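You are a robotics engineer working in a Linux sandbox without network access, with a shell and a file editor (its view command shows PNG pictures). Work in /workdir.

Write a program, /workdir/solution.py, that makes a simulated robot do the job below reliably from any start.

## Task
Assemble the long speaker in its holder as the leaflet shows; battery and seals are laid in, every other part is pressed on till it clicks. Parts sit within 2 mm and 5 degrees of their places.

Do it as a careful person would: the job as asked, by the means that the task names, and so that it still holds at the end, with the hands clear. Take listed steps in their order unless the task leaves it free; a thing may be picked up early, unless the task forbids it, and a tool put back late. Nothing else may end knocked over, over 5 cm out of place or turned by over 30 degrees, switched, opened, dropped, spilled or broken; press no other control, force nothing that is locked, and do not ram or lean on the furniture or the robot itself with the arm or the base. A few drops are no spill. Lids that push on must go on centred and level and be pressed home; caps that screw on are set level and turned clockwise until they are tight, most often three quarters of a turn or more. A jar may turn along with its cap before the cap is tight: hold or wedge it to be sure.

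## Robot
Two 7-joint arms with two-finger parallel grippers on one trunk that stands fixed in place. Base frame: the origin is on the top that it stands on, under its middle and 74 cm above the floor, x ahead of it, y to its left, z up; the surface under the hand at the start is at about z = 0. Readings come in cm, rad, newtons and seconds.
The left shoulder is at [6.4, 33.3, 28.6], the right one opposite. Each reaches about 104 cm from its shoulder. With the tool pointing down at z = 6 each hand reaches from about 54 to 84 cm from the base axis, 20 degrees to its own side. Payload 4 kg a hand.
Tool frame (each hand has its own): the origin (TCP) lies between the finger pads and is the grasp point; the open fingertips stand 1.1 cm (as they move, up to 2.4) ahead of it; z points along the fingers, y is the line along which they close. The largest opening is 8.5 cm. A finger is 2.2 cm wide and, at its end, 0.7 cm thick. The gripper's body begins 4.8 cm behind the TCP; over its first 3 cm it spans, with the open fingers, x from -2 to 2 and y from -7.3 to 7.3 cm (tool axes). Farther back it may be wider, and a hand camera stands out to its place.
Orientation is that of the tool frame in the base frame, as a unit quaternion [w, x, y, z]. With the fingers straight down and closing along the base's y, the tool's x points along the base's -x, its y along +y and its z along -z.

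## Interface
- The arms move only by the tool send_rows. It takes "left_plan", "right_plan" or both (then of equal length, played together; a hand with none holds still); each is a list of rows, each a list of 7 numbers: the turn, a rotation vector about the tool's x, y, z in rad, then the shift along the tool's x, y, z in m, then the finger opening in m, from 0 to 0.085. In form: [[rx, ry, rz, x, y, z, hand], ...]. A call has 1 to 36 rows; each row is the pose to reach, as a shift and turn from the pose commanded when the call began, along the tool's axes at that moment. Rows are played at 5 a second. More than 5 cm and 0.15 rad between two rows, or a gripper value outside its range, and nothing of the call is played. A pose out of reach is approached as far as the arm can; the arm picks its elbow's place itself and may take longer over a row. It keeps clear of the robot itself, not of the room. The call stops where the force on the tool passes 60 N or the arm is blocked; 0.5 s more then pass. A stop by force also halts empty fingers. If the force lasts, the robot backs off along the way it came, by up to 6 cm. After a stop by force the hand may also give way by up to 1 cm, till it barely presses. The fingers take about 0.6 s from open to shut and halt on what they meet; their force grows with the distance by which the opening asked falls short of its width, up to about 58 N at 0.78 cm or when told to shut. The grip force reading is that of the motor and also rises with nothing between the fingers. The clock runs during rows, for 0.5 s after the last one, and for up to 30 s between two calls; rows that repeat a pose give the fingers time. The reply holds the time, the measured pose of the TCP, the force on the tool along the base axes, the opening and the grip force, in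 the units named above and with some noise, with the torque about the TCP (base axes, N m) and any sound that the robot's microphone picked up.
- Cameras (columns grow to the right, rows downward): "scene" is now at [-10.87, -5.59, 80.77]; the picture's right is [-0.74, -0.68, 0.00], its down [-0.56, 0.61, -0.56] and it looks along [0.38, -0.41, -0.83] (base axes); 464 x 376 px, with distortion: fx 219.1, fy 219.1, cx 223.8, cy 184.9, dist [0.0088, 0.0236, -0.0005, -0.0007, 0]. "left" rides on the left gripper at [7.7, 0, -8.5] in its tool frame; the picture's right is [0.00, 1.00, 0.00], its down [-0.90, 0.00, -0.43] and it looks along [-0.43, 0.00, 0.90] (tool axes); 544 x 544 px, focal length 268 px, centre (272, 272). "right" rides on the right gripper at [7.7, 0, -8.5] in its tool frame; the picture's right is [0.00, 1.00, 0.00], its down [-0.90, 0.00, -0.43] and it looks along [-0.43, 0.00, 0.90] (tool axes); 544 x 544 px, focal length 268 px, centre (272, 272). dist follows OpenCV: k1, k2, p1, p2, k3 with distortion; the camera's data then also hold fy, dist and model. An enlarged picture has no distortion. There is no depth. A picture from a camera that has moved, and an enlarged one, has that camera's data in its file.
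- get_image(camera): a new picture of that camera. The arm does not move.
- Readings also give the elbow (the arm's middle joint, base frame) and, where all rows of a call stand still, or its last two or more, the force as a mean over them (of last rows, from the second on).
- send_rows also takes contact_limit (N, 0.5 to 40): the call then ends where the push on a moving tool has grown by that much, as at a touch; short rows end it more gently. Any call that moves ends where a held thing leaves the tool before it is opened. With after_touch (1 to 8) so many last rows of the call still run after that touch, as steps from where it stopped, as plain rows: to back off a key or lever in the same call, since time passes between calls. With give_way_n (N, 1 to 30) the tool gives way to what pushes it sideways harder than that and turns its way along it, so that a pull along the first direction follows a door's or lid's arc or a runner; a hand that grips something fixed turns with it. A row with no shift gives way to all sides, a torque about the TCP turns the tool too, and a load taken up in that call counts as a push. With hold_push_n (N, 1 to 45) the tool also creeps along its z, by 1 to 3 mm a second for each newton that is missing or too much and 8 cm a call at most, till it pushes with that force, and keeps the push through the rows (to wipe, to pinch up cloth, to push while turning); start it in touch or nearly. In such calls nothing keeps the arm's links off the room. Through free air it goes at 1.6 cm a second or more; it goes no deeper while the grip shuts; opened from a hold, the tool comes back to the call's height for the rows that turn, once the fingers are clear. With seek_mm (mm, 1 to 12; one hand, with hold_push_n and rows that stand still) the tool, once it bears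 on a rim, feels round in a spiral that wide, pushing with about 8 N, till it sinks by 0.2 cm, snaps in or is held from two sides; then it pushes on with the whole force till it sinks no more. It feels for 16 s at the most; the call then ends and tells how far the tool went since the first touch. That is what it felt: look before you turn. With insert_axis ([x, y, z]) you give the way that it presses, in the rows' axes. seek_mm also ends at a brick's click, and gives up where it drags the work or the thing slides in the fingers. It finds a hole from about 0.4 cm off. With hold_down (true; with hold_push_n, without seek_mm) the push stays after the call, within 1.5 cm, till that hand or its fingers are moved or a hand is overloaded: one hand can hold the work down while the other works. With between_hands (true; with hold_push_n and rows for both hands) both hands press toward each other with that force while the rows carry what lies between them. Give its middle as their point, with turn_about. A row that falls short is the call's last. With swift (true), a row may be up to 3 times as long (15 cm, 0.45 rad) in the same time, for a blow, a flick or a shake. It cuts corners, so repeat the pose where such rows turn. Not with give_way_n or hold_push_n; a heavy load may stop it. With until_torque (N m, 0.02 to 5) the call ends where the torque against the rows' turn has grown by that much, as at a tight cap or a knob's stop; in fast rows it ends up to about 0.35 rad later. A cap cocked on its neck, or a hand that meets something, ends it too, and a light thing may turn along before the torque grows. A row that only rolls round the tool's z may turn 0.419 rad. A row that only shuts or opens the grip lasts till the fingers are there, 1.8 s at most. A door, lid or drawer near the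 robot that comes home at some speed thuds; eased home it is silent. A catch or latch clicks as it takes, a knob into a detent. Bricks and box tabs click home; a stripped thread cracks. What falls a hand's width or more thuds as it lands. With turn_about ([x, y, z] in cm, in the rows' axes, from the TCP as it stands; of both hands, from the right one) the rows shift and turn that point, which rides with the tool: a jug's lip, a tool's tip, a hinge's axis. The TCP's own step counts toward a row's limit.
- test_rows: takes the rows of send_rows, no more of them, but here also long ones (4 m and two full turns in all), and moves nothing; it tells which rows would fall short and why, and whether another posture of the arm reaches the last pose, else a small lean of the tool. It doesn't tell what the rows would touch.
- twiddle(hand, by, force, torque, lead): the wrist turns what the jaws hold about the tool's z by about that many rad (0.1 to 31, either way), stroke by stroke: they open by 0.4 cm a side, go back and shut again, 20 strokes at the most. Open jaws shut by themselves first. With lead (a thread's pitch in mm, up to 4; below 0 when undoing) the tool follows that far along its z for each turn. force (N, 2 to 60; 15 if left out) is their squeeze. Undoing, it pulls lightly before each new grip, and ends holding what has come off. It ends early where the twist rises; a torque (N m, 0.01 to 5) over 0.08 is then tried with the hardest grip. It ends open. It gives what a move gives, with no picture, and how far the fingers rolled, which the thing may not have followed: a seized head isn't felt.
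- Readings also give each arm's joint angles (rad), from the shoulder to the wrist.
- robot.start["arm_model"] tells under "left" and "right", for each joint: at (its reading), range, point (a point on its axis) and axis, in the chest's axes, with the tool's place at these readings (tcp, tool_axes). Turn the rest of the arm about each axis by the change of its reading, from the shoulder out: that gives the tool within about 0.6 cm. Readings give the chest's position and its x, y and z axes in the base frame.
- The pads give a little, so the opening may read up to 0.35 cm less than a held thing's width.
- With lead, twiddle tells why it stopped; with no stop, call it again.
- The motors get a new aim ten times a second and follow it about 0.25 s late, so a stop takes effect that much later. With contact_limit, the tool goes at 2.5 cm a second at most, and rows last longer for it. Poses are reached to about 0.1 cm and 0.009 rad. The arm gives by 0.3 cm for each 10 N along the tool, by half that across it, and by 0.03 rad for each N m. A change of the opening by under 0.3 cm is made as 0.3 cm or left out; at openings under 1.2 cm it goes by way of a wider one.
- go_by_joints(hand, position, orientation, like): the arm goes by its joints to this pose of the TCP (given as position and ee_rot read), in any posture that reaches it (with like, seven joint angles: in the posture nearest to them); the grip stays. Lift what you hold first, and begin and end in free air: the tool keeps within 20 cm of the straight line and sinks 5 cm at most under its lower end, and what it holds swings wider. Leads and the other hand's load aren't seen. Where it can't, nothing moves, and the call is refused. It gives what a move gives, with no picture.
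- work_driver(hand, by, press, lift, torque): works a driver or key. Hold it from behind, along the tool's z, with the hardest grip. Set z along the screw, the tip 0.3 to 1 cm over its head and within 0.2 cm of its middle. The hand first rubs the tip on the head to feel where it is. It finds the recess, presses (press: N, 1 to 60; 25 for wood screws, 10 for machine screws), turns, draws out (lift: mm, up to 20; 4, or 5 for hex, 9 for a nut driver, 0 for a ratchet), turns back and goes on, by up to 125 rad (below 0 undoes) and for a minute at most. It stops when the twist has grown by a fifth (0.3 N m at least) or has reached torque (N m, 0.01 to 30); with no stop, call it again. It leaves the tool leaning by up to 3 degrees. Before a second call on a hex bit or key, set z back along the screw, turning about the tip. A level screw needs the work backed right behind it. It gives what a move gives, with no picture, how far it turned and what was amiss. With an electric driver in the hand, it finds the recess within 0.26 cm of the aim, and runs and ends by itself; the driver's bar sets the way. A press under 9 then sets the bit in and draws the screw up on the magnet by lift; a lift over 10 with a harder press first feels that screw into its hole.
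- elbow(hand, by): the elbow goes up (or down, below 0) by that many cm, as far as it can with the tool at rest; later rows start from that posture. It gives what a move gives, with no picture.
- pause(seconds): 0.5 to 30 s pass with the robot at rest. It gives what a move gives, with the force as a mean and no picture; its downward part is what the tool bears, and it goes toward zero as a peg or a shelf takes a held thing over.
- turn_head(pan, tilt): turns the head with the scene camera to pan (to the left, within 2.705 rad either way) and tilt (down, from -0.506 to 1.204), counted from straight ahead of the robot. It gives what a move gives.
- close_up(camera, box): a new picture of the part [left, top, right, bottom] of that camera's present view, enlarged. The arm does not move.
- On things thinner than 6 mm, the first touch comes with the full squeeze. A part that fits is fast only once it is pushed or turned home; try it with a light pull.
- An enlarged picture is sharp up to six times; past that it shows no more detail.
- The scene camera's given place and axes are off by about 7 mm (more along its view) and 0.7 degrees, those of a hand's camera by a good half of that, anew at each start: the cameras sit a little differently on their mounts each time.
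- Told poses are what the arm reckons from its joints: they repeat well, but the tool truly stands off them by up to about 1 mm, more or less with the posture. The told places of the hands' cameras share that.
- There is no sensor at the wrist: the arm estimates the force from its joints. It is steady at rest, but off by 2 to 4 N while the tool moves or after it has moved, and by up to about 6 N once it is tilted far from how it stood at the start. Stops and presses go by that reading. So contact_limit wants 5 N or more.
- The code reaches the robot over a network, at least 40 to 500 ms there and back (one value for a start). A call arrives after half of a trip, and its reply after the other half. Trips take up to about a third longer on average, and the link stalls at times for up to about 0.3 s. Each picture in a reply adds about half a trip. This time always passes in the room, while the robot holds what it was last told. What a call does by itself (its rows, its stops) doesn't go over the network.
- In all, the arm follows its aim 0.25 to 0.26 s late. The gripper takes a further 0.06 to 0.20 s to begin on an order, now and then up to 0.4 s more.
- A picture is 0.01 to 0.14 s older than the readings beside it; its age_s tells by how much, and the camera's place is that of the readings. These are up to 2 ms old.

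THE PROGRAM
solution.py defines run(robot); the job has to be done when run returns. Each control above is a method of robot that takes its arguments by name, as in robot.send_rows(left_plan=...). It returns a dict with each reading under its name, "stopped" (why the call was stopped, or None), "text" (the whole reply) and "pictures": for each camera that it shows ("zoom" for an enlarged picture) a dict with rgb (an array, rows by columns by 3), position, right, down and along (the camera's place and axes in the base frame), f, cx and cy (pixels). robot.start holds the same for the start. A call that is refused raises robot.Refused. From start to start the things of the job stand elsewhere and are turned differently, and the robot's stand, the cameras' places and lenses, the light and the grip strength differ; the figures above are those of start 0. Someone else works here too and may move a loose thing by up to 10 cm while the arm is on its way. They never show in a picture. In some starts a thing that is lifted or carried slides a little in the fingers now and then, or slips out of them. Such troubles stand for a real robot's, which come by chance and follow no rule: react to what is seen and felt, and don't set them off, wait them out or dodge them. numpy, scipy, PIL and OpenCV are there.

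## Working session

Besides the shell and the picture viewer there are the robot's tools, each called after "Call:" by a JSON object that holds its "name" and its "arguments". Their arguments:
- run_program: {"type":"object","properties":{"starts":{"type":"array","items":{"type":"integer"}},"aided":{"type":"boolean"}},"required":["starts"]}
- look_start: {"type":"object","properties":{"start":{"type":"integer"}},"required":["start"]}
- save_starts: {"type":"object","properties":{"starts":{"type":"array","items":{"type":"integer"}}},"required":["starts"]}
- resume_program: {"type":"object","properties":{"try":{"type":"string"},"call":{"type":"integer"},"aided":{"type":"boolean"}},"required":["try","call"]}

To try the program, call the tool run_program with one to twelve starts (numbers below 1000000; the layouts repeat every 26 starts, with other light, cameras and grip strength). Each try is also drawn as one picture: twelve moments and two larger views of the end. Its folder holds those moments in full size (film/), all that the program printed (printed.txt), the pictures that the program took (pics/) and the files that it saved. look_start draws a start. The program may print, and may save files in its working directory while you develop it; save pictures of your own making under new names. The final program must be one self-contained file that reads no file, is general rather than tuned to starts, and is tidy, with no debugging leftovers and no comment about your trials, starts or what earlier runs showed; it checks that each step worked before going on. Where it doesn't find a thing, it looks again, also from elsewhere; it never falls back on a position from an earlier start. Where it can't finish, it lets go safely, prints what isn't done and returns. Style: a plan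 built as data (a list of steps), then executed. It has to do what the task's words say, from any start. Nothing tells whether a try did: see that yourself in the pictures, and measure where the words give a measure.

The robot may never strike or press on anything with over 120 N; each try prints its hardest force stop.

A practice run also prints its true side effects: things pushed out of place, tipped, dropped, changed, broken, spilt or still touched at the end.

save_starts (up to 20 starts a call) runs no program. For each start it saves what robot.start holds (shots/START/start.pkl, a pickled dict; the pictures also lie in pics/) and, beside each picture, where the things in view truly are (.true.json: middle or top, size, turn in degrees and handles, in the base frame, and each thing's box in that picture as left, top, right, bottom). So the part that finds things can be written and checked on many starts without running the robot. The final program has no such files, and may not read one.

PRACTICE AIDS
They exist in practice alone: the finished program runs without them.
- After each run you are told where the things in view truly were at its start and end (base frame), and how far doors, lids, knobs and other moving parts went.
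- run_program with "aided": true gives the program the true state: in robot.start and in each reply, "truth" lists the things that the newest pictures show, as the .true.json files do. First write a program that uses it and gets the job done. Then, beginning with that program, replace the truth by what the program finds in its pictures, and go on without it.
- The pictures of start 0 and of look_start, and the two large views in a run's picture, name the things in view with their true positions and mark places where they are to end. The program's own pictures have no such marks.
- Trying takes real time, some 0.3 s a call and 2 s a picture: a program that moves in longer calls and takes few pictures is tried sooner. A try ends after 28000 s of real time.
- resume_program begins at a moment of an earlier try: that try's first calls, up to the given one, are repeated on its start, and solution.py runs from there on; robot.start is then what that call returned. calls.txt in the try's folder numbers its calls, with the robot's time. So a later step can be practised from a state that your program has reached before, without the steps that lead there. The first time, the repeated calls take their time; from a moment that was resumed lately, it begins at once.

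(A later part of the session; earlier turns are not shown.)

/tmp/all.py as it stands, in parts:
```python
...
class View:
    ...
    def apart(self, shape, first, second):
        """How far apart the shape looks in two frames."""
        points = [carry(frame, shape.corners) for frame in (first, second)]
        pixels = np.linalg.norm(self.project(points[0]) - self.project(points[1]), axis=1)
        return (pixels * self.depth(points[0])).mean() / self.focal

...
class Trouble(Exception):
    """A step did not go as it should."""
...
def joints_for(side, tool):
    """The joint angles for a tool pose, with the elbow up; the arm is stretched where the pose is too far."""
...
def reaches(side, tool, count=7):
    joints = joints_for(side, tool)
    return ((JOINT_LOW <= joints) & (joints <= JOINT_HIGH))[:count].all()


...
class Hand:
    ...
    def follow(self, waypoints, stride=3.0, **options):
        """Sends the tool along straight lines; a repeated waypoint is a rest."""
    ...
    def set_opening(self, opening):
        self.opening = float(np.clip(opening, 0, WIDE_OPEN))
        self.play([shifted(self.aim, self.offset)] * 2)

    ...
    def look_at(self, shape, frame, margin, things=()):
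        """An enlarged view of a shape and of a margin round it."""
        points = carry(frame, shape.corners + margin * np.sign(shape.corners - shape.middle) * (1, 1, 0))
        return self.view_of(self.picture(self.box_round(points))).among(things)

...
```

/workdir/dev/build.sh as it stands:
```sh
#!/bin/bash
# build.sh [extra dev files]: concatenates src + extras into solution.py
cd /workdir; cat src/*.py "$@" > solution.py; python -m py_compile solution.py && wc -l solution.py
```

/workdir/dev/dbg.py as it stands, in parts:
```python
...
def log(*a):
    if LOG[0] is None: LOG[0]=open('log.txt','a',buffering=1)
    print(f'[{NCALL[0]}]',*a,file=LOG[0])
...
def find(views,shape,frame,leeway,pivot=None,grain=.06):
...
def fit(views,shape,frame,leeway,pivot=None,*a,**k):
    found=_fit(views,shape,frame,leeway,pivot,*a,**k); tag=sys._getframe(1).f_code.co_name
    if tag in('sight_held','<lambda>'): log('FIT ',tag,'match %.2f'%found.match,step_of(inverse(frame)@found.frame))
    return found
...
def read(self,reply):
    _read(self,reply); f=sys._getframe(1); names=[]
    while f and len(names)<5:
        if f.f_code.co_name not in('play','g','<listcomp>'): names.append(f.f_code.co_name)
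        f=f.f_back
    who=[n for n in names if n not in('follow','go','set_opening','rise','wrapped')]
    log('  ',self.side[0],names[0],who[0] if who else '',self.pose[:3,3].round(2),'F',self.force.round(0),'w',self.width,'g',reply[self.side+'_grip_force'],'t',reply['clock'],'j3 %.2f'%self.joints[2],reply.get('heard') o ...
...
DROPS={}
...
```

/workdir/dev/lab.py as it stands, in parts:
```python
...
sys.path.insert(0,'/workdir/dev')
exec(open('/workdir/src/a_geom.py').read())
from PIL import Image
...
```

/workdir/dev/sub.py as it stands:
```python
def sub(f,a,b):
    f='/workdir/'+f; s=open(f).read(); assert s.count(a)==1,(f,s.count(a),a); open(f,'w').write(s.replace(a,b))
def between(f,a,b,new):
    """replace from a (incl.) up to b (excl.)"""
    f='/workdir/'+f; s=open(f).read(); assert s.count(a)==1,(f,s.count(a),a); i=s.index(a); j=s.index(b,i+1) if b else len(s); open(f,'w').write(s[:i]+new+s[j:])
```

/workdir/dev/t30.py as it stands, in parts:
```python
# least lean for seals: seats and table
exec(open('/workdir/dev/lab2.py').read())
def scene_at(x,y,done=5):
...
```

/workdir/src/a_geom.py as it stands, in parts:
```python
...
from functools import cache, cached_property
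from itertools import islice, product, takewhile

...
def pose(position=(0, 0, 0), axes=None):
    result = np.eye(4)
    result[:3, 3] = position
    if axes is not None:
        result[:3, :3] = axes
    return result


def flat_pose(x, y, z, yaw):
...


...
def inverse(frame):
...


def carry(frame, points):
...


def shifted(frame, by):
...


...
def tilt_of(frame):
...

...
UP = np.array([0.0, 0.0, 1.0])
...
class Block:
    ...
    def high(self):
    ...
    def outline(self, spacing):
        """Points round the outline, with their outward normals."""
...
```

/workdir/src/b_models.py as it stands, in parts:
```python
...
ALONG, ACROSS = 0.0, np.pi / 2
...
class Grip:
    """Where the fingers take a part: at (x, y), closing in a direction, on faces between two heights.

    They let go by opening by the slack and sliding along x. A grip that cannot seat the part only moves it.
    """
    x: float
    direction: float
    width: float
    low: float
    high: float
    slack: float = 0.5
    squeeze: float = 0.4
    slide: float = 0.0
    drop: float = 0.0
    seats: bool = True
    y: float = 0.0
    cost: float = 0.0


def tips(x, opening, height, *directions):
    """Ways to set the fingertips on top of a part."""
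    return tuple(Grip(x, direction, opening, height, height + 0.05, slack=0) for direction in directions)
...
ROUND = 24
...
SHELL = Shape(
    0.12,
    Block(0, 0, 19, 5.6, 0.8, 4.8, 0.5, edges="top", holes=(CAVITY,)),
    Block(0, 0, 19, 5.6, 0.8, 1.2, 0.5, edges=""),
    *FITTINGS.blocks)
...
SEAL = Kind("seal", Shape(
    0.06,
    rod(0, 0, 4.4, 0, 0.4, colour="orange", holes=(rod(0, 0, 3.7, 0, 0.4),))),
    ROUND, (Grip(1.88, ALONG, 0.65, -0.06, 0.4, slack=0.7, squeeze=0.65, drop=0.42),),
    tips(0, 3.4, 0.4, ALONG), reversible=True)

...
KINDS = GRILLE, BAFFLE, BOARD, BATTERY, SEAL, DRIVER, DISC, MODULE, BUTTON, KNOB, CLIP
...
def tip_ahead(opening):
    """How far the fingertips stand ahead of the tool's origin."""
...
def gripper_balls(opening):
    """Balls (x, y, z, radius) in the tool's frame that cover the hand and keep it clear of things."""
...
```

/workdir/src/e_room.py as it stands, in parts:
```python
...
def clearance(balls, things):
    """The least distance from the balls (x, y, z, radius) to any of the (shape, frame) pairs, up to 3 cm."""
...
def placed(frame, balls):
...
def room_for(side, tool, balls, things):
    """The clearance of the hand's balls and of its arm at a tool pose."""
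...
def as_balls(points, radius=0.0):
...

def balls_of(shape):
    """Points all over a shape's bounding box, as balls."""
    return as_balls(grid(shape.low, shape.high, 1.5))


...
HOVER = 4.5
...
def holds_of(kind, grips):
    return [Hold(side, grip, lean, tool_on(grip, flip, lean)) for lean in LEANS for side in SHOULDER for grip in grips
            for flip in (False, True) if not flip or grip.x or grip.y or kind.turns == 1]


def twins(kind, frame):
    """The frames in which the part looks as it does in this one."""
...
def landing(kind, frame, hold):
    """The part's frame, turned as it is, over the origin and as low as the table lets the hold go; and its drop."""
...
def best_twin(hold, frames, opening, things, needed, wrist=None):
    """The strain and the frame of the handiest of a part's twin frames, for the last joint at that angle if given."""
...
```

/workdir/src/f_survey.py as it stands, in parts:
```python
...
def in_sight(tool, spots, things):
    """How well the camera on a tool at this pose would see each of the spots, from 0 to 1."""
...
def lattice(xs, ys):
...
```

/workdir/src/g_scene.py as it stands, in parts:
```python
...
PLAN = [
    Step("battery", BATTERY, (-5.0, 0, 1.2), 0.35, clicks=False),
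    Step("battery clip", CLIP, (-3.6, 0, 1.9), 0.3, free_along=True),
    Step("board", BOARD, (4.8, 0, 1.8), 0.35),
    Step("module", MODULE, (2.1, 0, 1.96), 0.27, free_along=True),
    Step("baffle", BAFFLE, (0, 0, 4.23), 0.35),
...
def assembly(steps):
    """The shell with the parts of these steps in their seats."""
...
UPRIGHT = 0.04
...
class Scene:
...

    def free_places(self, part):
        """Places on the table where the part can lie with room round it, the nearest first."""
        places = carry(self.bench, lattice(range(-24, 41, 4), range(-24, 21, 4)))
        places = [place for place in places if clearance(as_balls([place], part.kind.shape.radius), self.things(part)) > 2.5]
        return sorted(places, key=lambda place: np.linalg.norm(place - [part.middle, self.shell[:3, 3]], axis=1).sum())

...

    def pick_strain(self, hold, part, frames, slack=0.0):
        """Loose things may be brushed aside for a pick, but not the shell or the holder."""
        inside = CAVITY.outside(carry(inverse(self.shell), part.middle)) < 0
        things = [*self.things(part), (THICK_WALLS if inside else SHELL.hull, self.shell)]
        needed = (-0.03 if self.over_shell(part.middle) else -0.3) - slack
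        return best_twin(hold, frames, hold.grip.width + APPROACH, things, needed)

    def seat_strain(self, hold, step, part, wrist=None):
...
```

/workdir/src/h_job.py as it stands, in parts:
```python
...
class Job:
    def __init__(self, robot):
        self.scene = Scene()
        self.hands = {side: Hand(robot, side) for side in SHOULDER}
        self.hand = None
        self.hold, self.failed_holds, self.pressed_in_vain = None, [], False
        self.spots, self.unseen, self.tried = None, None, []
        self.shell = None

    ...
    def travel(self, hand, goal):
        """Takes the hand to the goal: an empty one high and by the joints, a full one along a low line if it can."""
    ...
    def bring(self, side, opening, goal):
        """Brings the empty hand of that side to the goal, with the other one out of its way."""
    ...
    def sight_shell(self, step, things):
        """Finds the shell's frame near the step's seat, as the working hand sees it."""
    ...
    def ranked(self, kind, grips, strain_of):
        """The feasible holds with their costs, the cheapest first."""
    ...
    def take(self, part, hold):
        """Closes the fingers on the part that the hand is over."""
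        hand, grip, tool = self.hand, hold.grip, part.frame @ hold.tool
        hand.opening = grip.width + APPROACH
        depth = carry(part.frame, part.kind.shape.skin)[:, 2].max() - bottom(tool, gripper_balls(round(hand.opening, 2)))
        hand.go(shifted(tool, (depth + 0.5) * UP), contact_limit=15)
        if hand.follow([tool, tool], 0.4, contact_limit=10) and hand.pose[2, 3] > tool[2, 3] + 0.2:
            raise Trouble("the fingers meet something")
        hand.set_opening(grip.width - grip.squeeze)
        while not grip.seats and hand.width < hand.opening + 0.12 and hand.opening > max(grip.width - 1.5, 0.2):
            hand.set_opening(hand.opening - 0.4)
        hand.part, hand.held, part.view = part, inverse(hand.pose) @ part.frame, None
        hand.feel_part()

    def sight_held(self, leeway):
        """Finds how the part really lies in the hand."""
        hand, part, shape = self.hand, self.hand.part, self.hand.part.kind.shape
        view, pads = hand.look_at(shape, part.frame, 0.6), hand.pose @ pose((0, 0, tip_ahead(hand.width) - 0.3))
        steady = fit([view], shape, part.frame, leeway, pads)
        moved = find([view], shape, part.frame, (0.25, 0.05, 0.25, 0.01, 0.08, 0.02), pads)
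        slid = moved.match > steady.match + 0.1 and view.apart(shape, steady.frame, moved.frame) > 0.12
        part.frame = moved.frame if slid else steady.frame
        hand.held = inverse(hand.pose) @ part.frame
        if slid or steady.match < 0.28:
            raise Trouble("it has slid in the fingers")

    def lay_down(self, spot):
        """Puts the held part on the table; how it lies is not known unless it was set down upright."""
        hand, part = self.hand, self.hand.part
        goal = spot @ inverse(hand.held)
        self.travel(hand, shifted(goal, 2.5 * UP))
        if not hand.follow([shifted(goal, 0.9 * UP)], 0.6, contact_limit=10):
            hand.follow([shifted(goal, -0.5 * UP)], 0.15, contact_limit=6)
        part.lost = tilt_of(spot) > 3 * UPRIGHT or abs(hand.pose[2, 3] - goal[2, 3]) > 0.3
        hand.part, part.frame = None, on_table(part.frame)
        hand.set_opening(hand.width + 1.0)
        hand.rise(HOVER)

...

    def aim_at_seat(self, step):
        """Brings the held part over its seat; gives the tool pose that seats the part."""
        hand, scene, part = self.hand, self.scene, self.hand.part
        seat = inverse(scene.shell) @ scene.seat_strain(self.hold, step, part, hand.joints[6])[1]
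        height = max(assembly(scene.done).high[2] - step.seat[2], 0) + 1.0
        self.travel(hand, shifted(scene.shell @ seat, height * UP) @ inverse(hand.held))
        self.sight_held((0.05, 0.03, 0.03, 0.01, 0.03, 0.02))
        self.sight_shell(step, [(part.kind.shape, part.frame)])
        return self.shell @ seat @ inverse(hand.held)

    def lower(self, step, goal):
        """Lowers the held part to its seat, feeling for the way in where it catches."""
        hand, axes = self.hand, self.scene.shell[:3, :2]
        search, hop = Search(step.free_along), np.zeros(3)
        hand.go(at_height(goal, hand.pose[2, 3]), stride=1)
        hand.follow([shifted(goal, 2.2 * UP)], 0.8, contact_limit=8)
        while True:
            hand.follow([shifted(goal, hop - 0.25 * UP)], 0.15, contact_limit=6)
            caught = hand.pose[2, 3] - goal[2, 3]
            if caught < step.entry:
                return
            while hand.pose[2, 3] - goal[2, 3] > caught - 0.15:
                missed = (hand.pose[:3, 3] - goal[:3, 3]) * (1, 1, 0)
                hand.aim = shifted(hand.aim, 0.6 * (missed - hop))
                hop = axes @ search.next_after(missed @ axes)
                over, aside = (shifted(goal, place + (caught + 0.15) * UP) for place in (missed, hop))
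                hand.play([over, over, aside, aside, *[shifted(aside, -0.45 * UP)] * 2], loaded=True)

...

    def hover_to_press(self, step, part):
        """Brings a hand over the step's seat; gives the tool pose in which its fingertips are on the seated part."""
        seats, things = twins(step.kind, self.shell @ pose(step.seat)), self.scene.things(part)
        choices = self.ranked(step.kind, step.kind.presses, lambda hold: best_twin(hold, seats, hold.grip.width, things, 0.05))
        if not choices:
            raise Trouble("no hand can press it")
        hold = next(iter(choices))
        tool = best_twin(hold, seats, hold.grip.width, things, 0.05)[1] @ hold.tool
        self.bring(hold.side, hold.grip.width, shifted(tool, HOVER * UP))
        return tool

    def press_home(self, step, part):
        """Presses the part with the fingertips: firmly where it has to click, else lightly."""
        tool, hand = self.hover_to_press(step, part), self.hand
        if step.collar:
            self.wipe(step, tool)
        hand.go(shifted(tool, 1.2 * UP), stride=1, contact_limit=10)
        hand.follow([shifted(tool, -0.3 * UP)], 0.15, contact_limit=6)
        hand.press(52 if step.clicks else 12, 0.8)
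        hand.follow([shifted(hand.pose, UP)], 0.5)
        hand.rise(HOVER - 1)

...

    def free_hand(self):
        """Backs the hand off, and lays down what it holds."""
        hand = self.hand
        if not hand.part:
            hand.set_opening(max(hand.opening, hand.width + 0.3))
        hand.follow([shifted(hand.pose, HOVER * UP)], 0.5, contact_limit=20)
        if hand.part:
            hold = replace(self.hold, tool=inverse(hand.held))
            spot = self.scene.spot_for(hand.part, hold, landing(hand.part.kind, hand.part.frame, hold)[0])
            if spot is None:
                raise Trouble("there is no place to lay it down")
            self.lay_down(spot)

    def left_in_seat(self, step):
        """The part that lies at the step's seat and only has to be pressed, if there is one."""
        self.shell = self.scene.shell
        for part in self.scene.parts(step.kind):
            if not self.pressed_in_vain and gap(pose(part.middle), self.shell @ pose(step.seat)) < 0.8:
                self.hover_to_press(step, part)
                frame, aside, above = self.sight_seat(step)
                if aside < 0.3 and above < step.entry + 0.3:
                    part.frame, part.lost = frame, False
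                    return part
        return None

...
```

View /tmp/m.png

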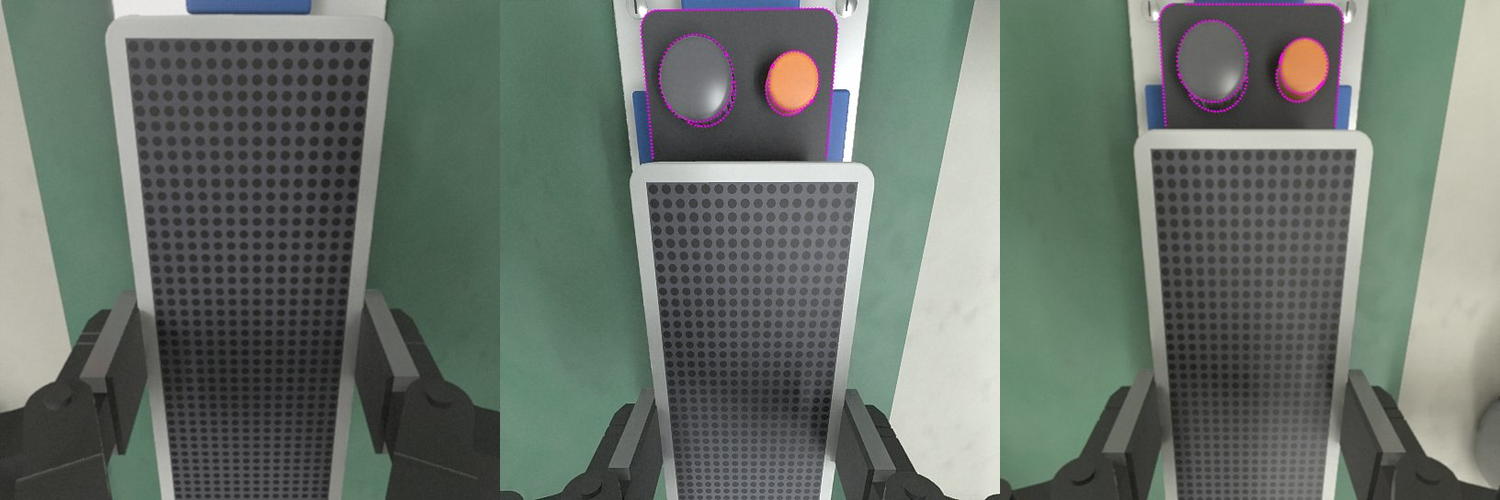

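```bash
cd /workdir && cat > /tmp/e.py <<'EOF'
import sys; sys.path.insert(0,'/workdir/dev')
from sub import *
# seal grips
sub('src/b_models.py','''    They let go by opening by the slack and sliding along x. A grip that cannot seat the part only moves it.
''','''    They let go by opening by the slack and sliding along x. A grip that cannot seat the part only moves it. It holds
    as long as the hand's lean is between two angles.
''')
sub('src/b_models.py','''    cost: float = 0.0


def tips''','''    cost: float = 0.0
    leans: tuple = (0.0, 1.0)


def tips''')
sub('src/b_models.py','''    ROUND, (Grip(1.88, ALONG, 0.65, -0.06, 0.4, slack=0.7, squeeze=0.65, drop=0.42),),
''','''    ROUND, (Grip(1.88, ALONG, 0.65, -0.06, 0.4, slack=0.7, squeeze=0.65, drop=0.42, leans=(0, 0.1)),
            Grip(2.03, ALONG, 0.65, -0.06, 0.1, slack=0.7, squeeze=0.65, drop=0.42, leans=(0.3, 0.7), cost=2)),
''')
sub('src/e_room.py','''            for flip in (False, True) if not flip or grip.x or grip.y or kind.turns == 1]''',
'''            if grip.leans[0] <= abs(lean) <= grip.leans[1]
            for flip in (False, True) if not flip or grip.x or grip.y or kind.turns == 1]''')
# spots
between('src/g_scene.py','    def free_places','    def pick_strain','''    def free_frames(self, part, lie, room):
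        """For each place on the table, the nearest first, the frames in which the part has that much room in that lie."""
        shape, things = part.kind.shape, self.things(part)
        places = carry(self.bench, lattice(range(-24, 41, 4), range(-24, 21, 4)))
        for place in sorted(places, key=lambda place: np.linalg.norm(place - [part.middle, self.shell[:3, 3]], axis=1).sum()):
            if clearance(as_balls([place]), things) > room:
                frames = [flat_pose(*place, yaw) @ lie for yaw in np.arange(0, 2 * np.pi, np.pi / 12)]
                yield [frame for frame in frames if clearance(placed(frame, balls_of(shape)), things) > room]

    def spot_for(self, part, first, lie=np.eye(4), second=None):
        """A frame at which the first hold can lay the part down in that lie, and the second can take it up."""
        things, start = self.things(part), joints_for(first.side, part.frame @ first.tool)
        for frames in chain(self.free_frames(part, lie, 2.8), self.free_frames(part, lie, 1.2)):
            for frame in sorted(frames, key=lambda frame: np.abs(joints_for(first.side, frame @ first.tool) - start).max()):
                if best_twin(first, [frame], first.grip.width + 1.0, things, 0.8)[0] < 1.5 and (second is None or best_twin(
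                        second, twins(part.kind, frame) if tilt_of(lie) < UPRIGHT else [frame],
                        second.grip.width + 1.0, things, 0.8)[0] < 1.5):
                    return frame
        return None

''')
sub('src/a_geom.py','from itertools import islice','from itertools import chain, islice')
sub('src/e_room.py','''def balls_of(shape):''','''@cache
def balls_of(shape):''')
sub('src/h_job.py','''        self.hold, self.failed_holds, self.pressed_in_vain = None, [], False
''','''        self.hold, self.picked_from, self.failed_holds, self.pressed_in_vain = None, None, [], False
''')
sub('src/h_job.py','''        hand.part, hand.held, part.view = part, inverse(hand.pose) @ part.frame, None
''','''        hand.part, hand.held, part.view, self.picked_from = part, inverse(hand.pose) @ part.frame, None, part.frame
''')
between('src/h_job.py','    def free_hand','    def left_in_seat','''    def free_hand(self):
        """Backs the hand off, and lays down what it holds: at a free spot, or else where it came from."""
        hand = self.hand
        if not hand.part:
            hand.set_opening(max(hand.opening, hand.width + 0.3))
        hand.follow([shifted(hand.pose, np.clip(15 - hand.pose[2, 3], 0, HOVER) * UP)], 0.5, contact_limit=20)
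        if hand.part:
            hold = replace(self.hold, tool=inverse(hand.held))
            spot = self.scene.spot_for(hand.part, hold, landing(hand.part.kind, hand.part.frame, hold)[0])
            self.lay_down(self.picked_from if spot is None else spot)

''')
# slides
between('src/h_job.py','    def sight_held','    def lay_down','''    def sight_held(self, leeway):
        """Finds how the part really lies in the hand, and tells whether it has slid; a small one then has to be laid down."""
        hand, part, shape = self.hand, self.hand.part, self.hand.part.kind.shape
        view, pads = hand.look_at(shape, part.frame, 0.6), hand.pose @ pose((0, 0, tip_ahead(hand.width) - 0.3))
        steady = fit([view], shape, part.frame, leeway, pads)
        moved = find([view], shape, part.frame, (0.25, leeway[1] + 0.025, 0.25, 0.01, 0.08, 0.02), pads)
        slid = moved.match > steady.match + 0.1 and view.apart(shape, steady.frame, moved.frame) > 0.12
        part.frame = moved.frame if slid else steady.frame
        hand.held = inverse(hand.pose) @ part.frame
        if (moved.match < 0.58 or shape.radius < 3 or self.hold.grip.slide) if slid else steady.match < 0.28:
            raise Trouble("it has slid in the fingers")
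        if slid:
            self.hold = replace(self.hold, tool=inverse(hand.held))
        return slid

''')
between('src/h_job.py','    def aim_at_seat','    def lower','''    def peeking(self, tool):
        """The tool pose moved aside so far that a long part in the hand leaves the shell's rim in view."""
        hand, scene, shape = self.hand, self.scene, self.hand.part.kind.shape
        rim, balls = carry(scene.shell, SHELL.blocks[0].outline(0.5)[0] + 4.8 * UP), gripper_balls(round(hand.width, 1))
        places = [shifted(tool, scene.shell[:3, 0] * way) for way in (-3.5, 3.5) if shape.radius > 6]
        places = [there for there in places
                  if reaches(hand.side, there) and room_for(hand.side, there, balls, scene.things(hand.part)) > 0.5]
        return max([tool, *places], key=lambda there: in_sight(there, rim, [(shape, there @ hand.held)]).sum())

    def aim_at_seat(self, step):
        """Brings the held part over its seat; gives the tool pose that seats the part."""
        hand, scene, part = self.hand, self.scene, self.hand.part
        height = max(assembly(scene.done).high[2] - step.seat[2], 0) + 1.0
        for _ in range(3):
            cost, seat = scene.seat_strain(self.hold, step, part, hand.joints[6])
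            if cost == np.inf:
                break
            seat = inverse(scene.shell) @ seat
            self.travel(hand, self.peeking(shifted(scene.shell @ seat, height * UP) @ inverse(hand.held)))
            if not self.sight_held((0.05, 0.03, 0.03, 0.01, 0.03, 0.02)):
                self.sight_shell(step, [(part.kind.shape, part.frame)])
                return self.shell @ seat @ inverse(hand.held)
        raise Trouble("it cannot be seated as it is held")

''')
between('src/h_job.py','    def hover_to_press','    def press_home','''    def hover_to_press(self, step, part):
        """Brings a hand over the step's seat; gives the tool pose in which its fingertips are on the seated part."""
        scene = self.scene
        seats, things = twins(step.kind, scene.shell @ pose(step.seat)), scene.things(part)
        choices = self.ranked(step.kind, step.kind.presses, lambda hold: best_twin(hold, seats, hold.grip.width, things, 0.02))
        if not choices:
            raise Trouble("no hand can press it")
        hold = next(iter(choices))
        tool = self.shell @ inverse(scene.shell) @ best_twin(hold, seats, hold.grip.width, things, 0.02)[1] @ hold.tool
        self.bring(hold.side, hold.grip.width, shifted(tool, HOVER * UP))
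        return tool

''')
EOF
python /tmp/e.py; cat > dev/t31.py <<'EOF'
# every step at every shell position: seat holds, press holds, peeking
exec(open('/workdir/dev/t30.py').read().split("if __name__")[0])
class H: side='right'
for x,y in ((29,-40),(19,-10),(29,-50),(19,10),(19,-20),(29,-45),(24,-35),(24,-40),(19,-50)):
    out=[]
    for n,step in enumerate(PLAN):
        j=Job.__new__(Job); j.scene=s=scene_at(x,y,n); j.hand=H; j.failed_holds=[]
        seat=j.ranked(step.kind,step.kind.grips,lambda h:s.seat_strain(h,step,None))
        seats=twins(step.kind,s.shell@pose(step.seat)); press=j.ranked(step.kind,step.kind.presses,lambda h:best_twin(h,seats,h.grip.width,s.things(),.02))
        f=lambda d:'NONE' if not d else '%s%d'%(next(iter(d)).side[0],round(np.degrees(next(iter(d)).lean)))
        out.append(f(seat)+'/'+f(press))
    print((x,y),' '.join(o.ljust(8) for o in out))
print([round(k.shape.radius,2) for k in KINDS])
for h in holds_of(SEAL,SEAL.grips)[::4]:
    ends=carry(h.tool,[[a,0,tip_ahead(.65)] for a in(-1.1,1.1)]); print(round(np.degrees(h.lean)),ends[ends[:,2].argmin()].round(2),end='; ')
EOF
time python dev/t31.py
```

```text
(29, -40) r10/r-5  r-5/r-5  r0/r0    r-5/r0   r0/r0    r0/r5    r0/r5    r5/r0    r0/r0    r0/r0    r0/r0    r0/r0    r0/r0   
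(19, -10) r0/r0    r0/r0    r-5/r-10 r-5/r0   r0/r0    r0/r5    r0/r5    r0/r0    r0/r0    r0/r0    r-10/r-10 r-5/r-5  r0/r0   
(29, -50) r0/r0    r0/r0    r0/r0    r0/r0    r0/r0    r0/r5    r0/r5    r0/r0    r0/r0    r0/r0    r0/r0    r0/r0    r0/r0   
(19, 10) r0/r0    r0/r0    r0/r0    r0/r0    r0/r0    r0/r5    r0/r5    r0/r0    r0/r0    r0/r0    r0/r0    r0/r0    r0/r0   
(19, -20) r-10/r-10 r-10/r-10 l-5/l-5  l0/l0    l0/l0    r0/r5    l0/l-5   r0/r0    l0/l0    r-10/r-10 l-5/l-5  l-5/l-5  r-10/r-10
(29, -45) r-5/r5   r0/r0    r0/r0    r0/r0    r0/r0    r0/r5    r0/r5    r0/r0    r0/r0    r0/r0    r0/r0    r0/r0    r0/r0   
(24, -35) l5/l0    l0/l0    r-10/l15 l5/r-15  l5/l10   l0/r-10  l5/r-10  r-10/r-10 r-10/r-10 r-10/l5  r-10/r-10 r-5/r-5  l5/l5   
(24, -40) l10/l5   r-15/l10 r-10/r-10 r-15/r-10 l15/l15  l0/l5    r5/r-10  r-10/l5  r-5/r10  r-10/r-10 r5/r5    r0/r0    l10/l10 
(19, -50) r-15/r20 r-15/r-15 r0/r0    r-5/r-5  r-5/r-5  r20/r-15 r0/r5    r-15/r-15 r0/r0    r-10/r-10 r0/r0    r0/r0    r-10/r-10
[np.float64(8.14), np.float64(9.94), np.float64(5.14), np.float64(3.48), np.float64(3.12), np.float64(3.34), np.float64(2.67), np.float64(1.48), np.float64(1.13), np.float64(1.58), np.float64(1.74)]
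0 [ 1.88 -1.1  -0.06]; 5 [ 1.88 -0.98 -0.06]; -5 [ 1.88  0.98 -0.06]; 20 [ 2.03 -0.13 -0.06]; -20 [ 2.03  0.13 -0.06]; 25 [ 2.03 -0.09 -0.06]; -25 [ 2.03  0.09 -0.06]; 30 [ 2.03 -0.06 -0.06]; -30 [ 2.03  0.06 -0.06]; 35 [ 2.03 -0.04 -0.06]; 40 [ 2.03 -0.01 -0.06]; 
real	6m50.284s
user	6m38.875s
sys	0m0.104s
```

```bash
cd /workdir; cat > dev/drop.py <<'EOF'

# practice only: drops over the holder and the shell
SETS=[{'battery':[((2,2),.3,0)],'module':[((-3,.5),.3,0)],'first seal':[((3,1.5),.3,0)],'bass disc':[((2.5,.5),.3,0)],'grille':[((2,2.5),.3,0)]},
      {'battery clip':[((4,.8),.3,0)],'baffle':[((-2,2.2),.3,0)],'first driver':[((3,1),.3,0)],'button':[((-4,1),.3,0)]},
      {'board':[((-2,2),.3,0)],'second seal':[((-2.5,-1),.3,0)],'second driver':[((-4,3),.3,0)],'knob':[((-3,3),.3,0)]},
      {'battery clip':[((0,3.2),.3,0)],'module':[((3,-2),.3,0)],'bass disc':[((1,3.5),.3,0)],'button':[((-7,0),.3,0)]}]
def SETUP(robot):
    for n in range(99):
        try: os.mkdir(f'/workdir/dev/tick/{n}'); break
        except FileExistsError: pass
    DROPS.update(SETS[n%len(SETS)]); log('SET',n); print('SET',n)
EOF
rm -rf dev/tick; mkdir dev/tick; dev/build.sh dev/dbg.py dev/drop.py; nproc
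```

```text
2330 solution.py
2
```

Call:
{"name": "run_program", "arguments": {"starts": [44,45,46,48]}}

```text
start 44: the program ran to its end; ended at 672 s after 243 calls; force stops 0; side effects: none; picture: runs/050_start44/film.png
truly, at the start (base frame, cm): battery pack middle [16.2, -19.1, 0.8], turned -67.0 degrees; orange seal middle [17.5, -35.3, 0.2], turned -40.0 degrees; orange seal middle [27.6, -58.0, 0.2], turned -48.0 degrees; white battery clip middle [23.2, -23.7, 0.7], turned -118.0 degrees; circuit board middle [43.1, -27.6, 2.2], turned -151.0 degrees; red wireless module middle [43.6, -19.3, 0.5], turned 55.0 degrees; black baffle middle [48.2, -45.7, 0.9], turned 92.0 degrees; bar driver middle [32.7, -23.7, 1.3], turned 177.0 degrees; bar driver middle [15.0, -66.2, 1.3], turned 102.0 degrees; silver bass disc middle [41.5, -38.4, 0.8], turned -79.0 degrees; ribbed volume knob middle [48.2, -66.9, 0.8], turned 160.0 degrees; long grille middle [38.8, -56.1, 0.8], turned -88.0 degrees; header card middle [36.5, -8.8, 7.4], turned -180.0 degrees; long divider middle [36.5, -5.6, 2.1], turned -180.0 degrees; price card middle [30.0, -2.4, 2.4], turned -180.0 degrees; short divider middle [43.6, 0.8, 2.1], turned -180.0 degrees
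truly, at the end (base frame, cm): battery pack middle [29.0, -35.0, 2.0], turned 91.0 degrees; orange seal middle [17.5, -35.3, 0.2], turned -40.0 degrees; orange seal middle [27.6, -58.0, 0.2], turned -48.0 degrees; white battery clip middle [29.0, -36.4, 2.6], turned -89.0 degrees; circuit board middle [29.0, -44.8, 4.0], turned -90.0 degrees; red wireless module middle [27.7, -39.7, 2.2], turned -125.0 degrees; black baffle middle [48.2, -45.7, 0.9], turned 92.0 degrees; bar driver middle [32.7, -23.7, 1.3], turned 177.0 degrees; bar driver middle [15.0, -66.2, 1.3], turned 102.0 degrees; silver bass disc middle [41.5, -38.4, 0.8], turned -79.0 degrees; ribbed volume knob middle [48.2, -66.9, 0.8], turned 160.0 degrees; long grille middle [38.8, -56.1, 0.8], turned -88.0 degrees; long grey shell middle [29.0, -40.0, 2.8], turned -90.0 degrees; header card middle [36.5, -8.8, 7.4], turned -180.0 degrees; leaflet middle [63.2, -39.7, 13.3], turned -91.0 degrees
SET 0
battery: it is not between the fingers
module: it is not between the fingers
module: no hand can take it from where it lies
module: no hand can take it from where it lies
module: no hand can take it from where it lies
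lost
real 940 calls 243

start 45: the program ran to its end; ended at 2028 s after 585 calls; force stops 0; side effects: none; picture: runs/050_start45/film.png
truly, at the start (base frame, cm): battery pack middle [0.4, -11.6, 0.8], turned 147.0 degrees; orange seal middle [38.2, -41.7, 0.2], turned -158.0 degrees; orange seal middle [8.3, -21.9, 0.2], turned 59.0 degrees; white battery clip middle [26.8, 1.6, 0.7], turned -142.0 degrees; circuit board middle [12.3, -4.1, 2.2], turned 177.0 degrees; red wireless module middle [9.4, -13.1, 0.5], turned -137.0 degrees; black baffle middle [33.0, -16.4, 0.9], turned 64.0 degrees; bar driver middle [37.1, -59.8, 1.3], turned 55.0 degrees; silver bass disc middle [23.3, -43.7, 0.8], turned -9.0 degrees; orange power button middle [38.3, -47.2, 0.6], turned 61.0 degrees; long grille middle [30.8, -37.5, 0.8], turned -90.0 degrees; leaflet middle [52.9, -20.0, 13.3], turned -90.0 degrees; header card middle [26.5, 11.2, 7.4], turned -180.0 degrees; long divider middle [26.5, 14.4, 2.1], turned -180.0 degrees; short divider middle [33.6, 20.8, 2.1], turned -180.0 degrees; long grey shell middle [19.0, -20.0, 2.8], turned -90.0 degrees
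truly, at the end (base frame, cm): battery pack middle [19.0, -15.0, 2.0], turned 90.0 degrees; orange seal middle [38.2, -41.7, 0.2], turned -158.0 degrees; orange seal middle [8.3, -21.9, 0.2], turned 59.0 degrees; white battery clip middle [19.0, -16.4, 2.6], turned -90.0 degrees; circuit board middle [19.0, -24.8, 4.0], turned -90.0 degrees; red wireless module middle [19.1, -26.9, 3.0], turned -158.0 degrees; black baffle middle [34.7, -16.1, 0.9], turned 75.0 degrees; bar driver middle [37.1, -59.8, 1.3], turned 55.0 degrees; bar driver middle [15.6, -38.8, 1.3], turned 166.0 degrees; silver bass disc middle [23.3, -43.7, 0.8], turned -9.0 degrees; long grille middle [30.8, -37.5, 0.8], turned -90.0 degrees; small yellow speaker middle [34.5, 51.0, 3.4], turned -95.0 degrees; blue display tray middle [20.2, 37.0, 2.1], turned -90.0 degrees
SET 3
battery clip: it is not between the fingers
module: it is not between the fingers
module: it is not to be found
module: it is not to be found
module: it is not to be found
lost
real 2808 calls 585

start 46: the program ran to its end; ended at 1831 s after 398 calls; force stops 0; side effects: none; picture: runs/050_start46/film.png
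truly, at the start (base frame, cm): battery pack middle [25.7, -20.7, 0.8], turned 84.0 degrees; orange seal middle [17.7, -77.9, 0.2], turned -83.0 degrees; white battery clip middle [26.3, -29.1, 0.7], turned 48.0 degrees; circuit board middle [15.5, -21.9, 2.2], turned -137.0 degrees; red wireless module middle [32.8, -18.3, 0.5], turned 175.0 degrees; black baffle middle [39.7, -26.3, 0.9], turned 165.0 degrees; bar driver middle [43.5, -67.7, 1.3], turned -101.0 degrees; bar driver middle [43.2, -35.2, 1.3], turned 180.0 degrees; silver bass disc middle [21.2, -66.0, 0.8], turned 175.0 degrees; ribbed volume knob middle [31.9, -61.5, 0.8], turned 68.0 degrees; orange power button middle [56.1, -63.8, 0.6], turned -123.0 degrees; long grille middle [45.5, -51.6, 0.8], turned -91.0 degrees; long grey shell middle [29.0, -45.0, 2.8], turned -90.0 degrees; leaflet middle [62.3, -40.1, 13.3], turned -90.0 degrees; header card middle [36.5, -13.8, 7.4], turned -180.0 degrees; short divider middle [43.6, -4.2, 2.1], turned -180.0 degrees
truly, at the end (base frame, cm): battery pack middle [28.9, -40.1, 2.0], turned 90.0 degrees; orange seal middle [17.7, -77.9, 0.2], turned -83.0 degrees; orange seal middle [17.0, -52.0, 0.2], turned 117.0 degrees; white battery clip middle [29.0, -41.4, 2.6], turned 90.0 degrees; circuit board middle [28.9, -48.0, 4.3], turned -88.0 degrees; red wireless module middle [32.8, -18.3, 0.5], turned 175.0 degrees; black baffle middle [39.7, -26.3, 0.9], turned 165.0 degrees; bar driver middle [43.5, -67.7, 1.3], turned -101.0 degrees; bar driver middle [43.2, -35.2, 1.3], turned 180.0 degrees; silver bass disc middle [21.2, -66.0, 0.8], turned 175.0 degrees; ribbed volume knob middle [31.9, -61.5, 0.8], turned 68.0 degrees; orange power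 button middle [56.1, -63.8, 0.6], turned -123.0 degrees; long grille middle [45.5, -51.6, 0.8], turned -91.0 degrees; long grey shell middle [29.0, -45.0, 2.8], turned -90.0 degrees
SET 2
board: it is not between the fingers
board: it is no longer where it was
board: it is no longer where it was
board: it is no longer where it was
board: it is not to be found
board: it is no longer where it was
board: it is no longer where it was
board: it is no longer where it was
board: it is not between the fingers
board: it is no longer where it was
Stopped: the board could not be put in
Not done: board, module, baffle, first seal, second seal, first driver, second driver, bass disc, button, knob, grille.
real 2579 calls 398

start 48: the program ran to its end; ended at 884 s after 254 calls; force stops 0; side effects: none; picture: runs/050_start48/film.png
truly, at the start (base frame, cm): battery pack middle [25.5, -18.5, 0.8], turned -25.0 degrees; orange seal middle [16.3, -44.2, 0.2], turned 47.0 degrees; orange seal middle [25.7, -58.2, 0.2], turned 106.0 degrees; white battery clip middle [44.1, -24.3, 0.7], turned 118.0 degrees; circuit board middle [38.1, -12.8, 2.2], turned 168.0 degrees; red wireless module middle [42.0, -42.0, 0.5], turned 92.0 degrees; black baffle middle [35.0, -29.0, 0.9], turned -96.0 degrees; bar driver middle [23.4, -73.1, 1.3], turned 86.0 degrees; bar driver middle [16.3, -36.5, 1.3], turned -120.0 degrees; silver bass disc middle [11.2, -57.0, 0.8], turned -17.0 degrees; ribbed volume knob middle [41.3, -70.6, 0.8], turned -55.0 degrees; orange power button middle [33.5, -70.6, 0.6], turned -3.0 degrees; long grille middle [36.1, -49.3, 0.8], turned -85.0 degrees; header card middle [31.5, -3.8, 7.4], turned -180.0 degrees; short divider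 middle [38.6, 5.8, 2.1], turned -180.0 degrees; leaflet middle [57.9, 22.0, 13.3], turned -90.0 degrees
truly, at the end (base frame, cm): battery pack middle [24.0, -30.1, 2.0], turned -90.0 degrees; orange seal middle [16.3, -44.2, 0.2], turned 47.0 degrees; orange seal middle [25.7, -58.2, 0.2], turned 106.0 degrees; white battery clip middle [23.8, -36.9, 1.9], turned 167.0 degrees; circuit board middle [38.1, -12.8, 2.2], turned 168.0 degrees; red wireless module middle [42.0, -42.0, 0.5], turned 92.0 degrees; black baffle middle [35.0, -29.0, 0.9], turned -96.0 degrees; bar driver middle [23.4, -73.1, 1.3], turned 86.0 degrees; bar driver middle [16.3, -36.5, 1.3], turned -120.0 degrees; silver bass disc middle [11.2, -57.0, 0.8], turned -17.0 degrees; ribbed volume knob middle [41.3, -70.6, 0.8], turned -55.0 degrees; orange power button middle [33.5, -70.6, 0.6], turned -3.0 degrees; long grille middle [36.1, -49.3, 0.8], turned -85.0 degrees
SET 1
battery: it is not between the fingers
battery clip: it is not between the fingers
battery clip: it is no longer where it was
battery clip: it is no longer where it was
battery clip: it is no longer where it was
battery clip: it is no longer where it was
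battery clip: it is no longer where it was
battery clip: it is no longer where it was
battery clip: it is no longer where it was
battery clip: it is no longer where it was
battery clip: it is no longer where it was
Stopped: the battery clip could not be put in
Not done: battery clip, board, module, baffle, first seal, second seal, first driver, second driver, bass disc, button, knob, grille.
real 1146 calls 254
```

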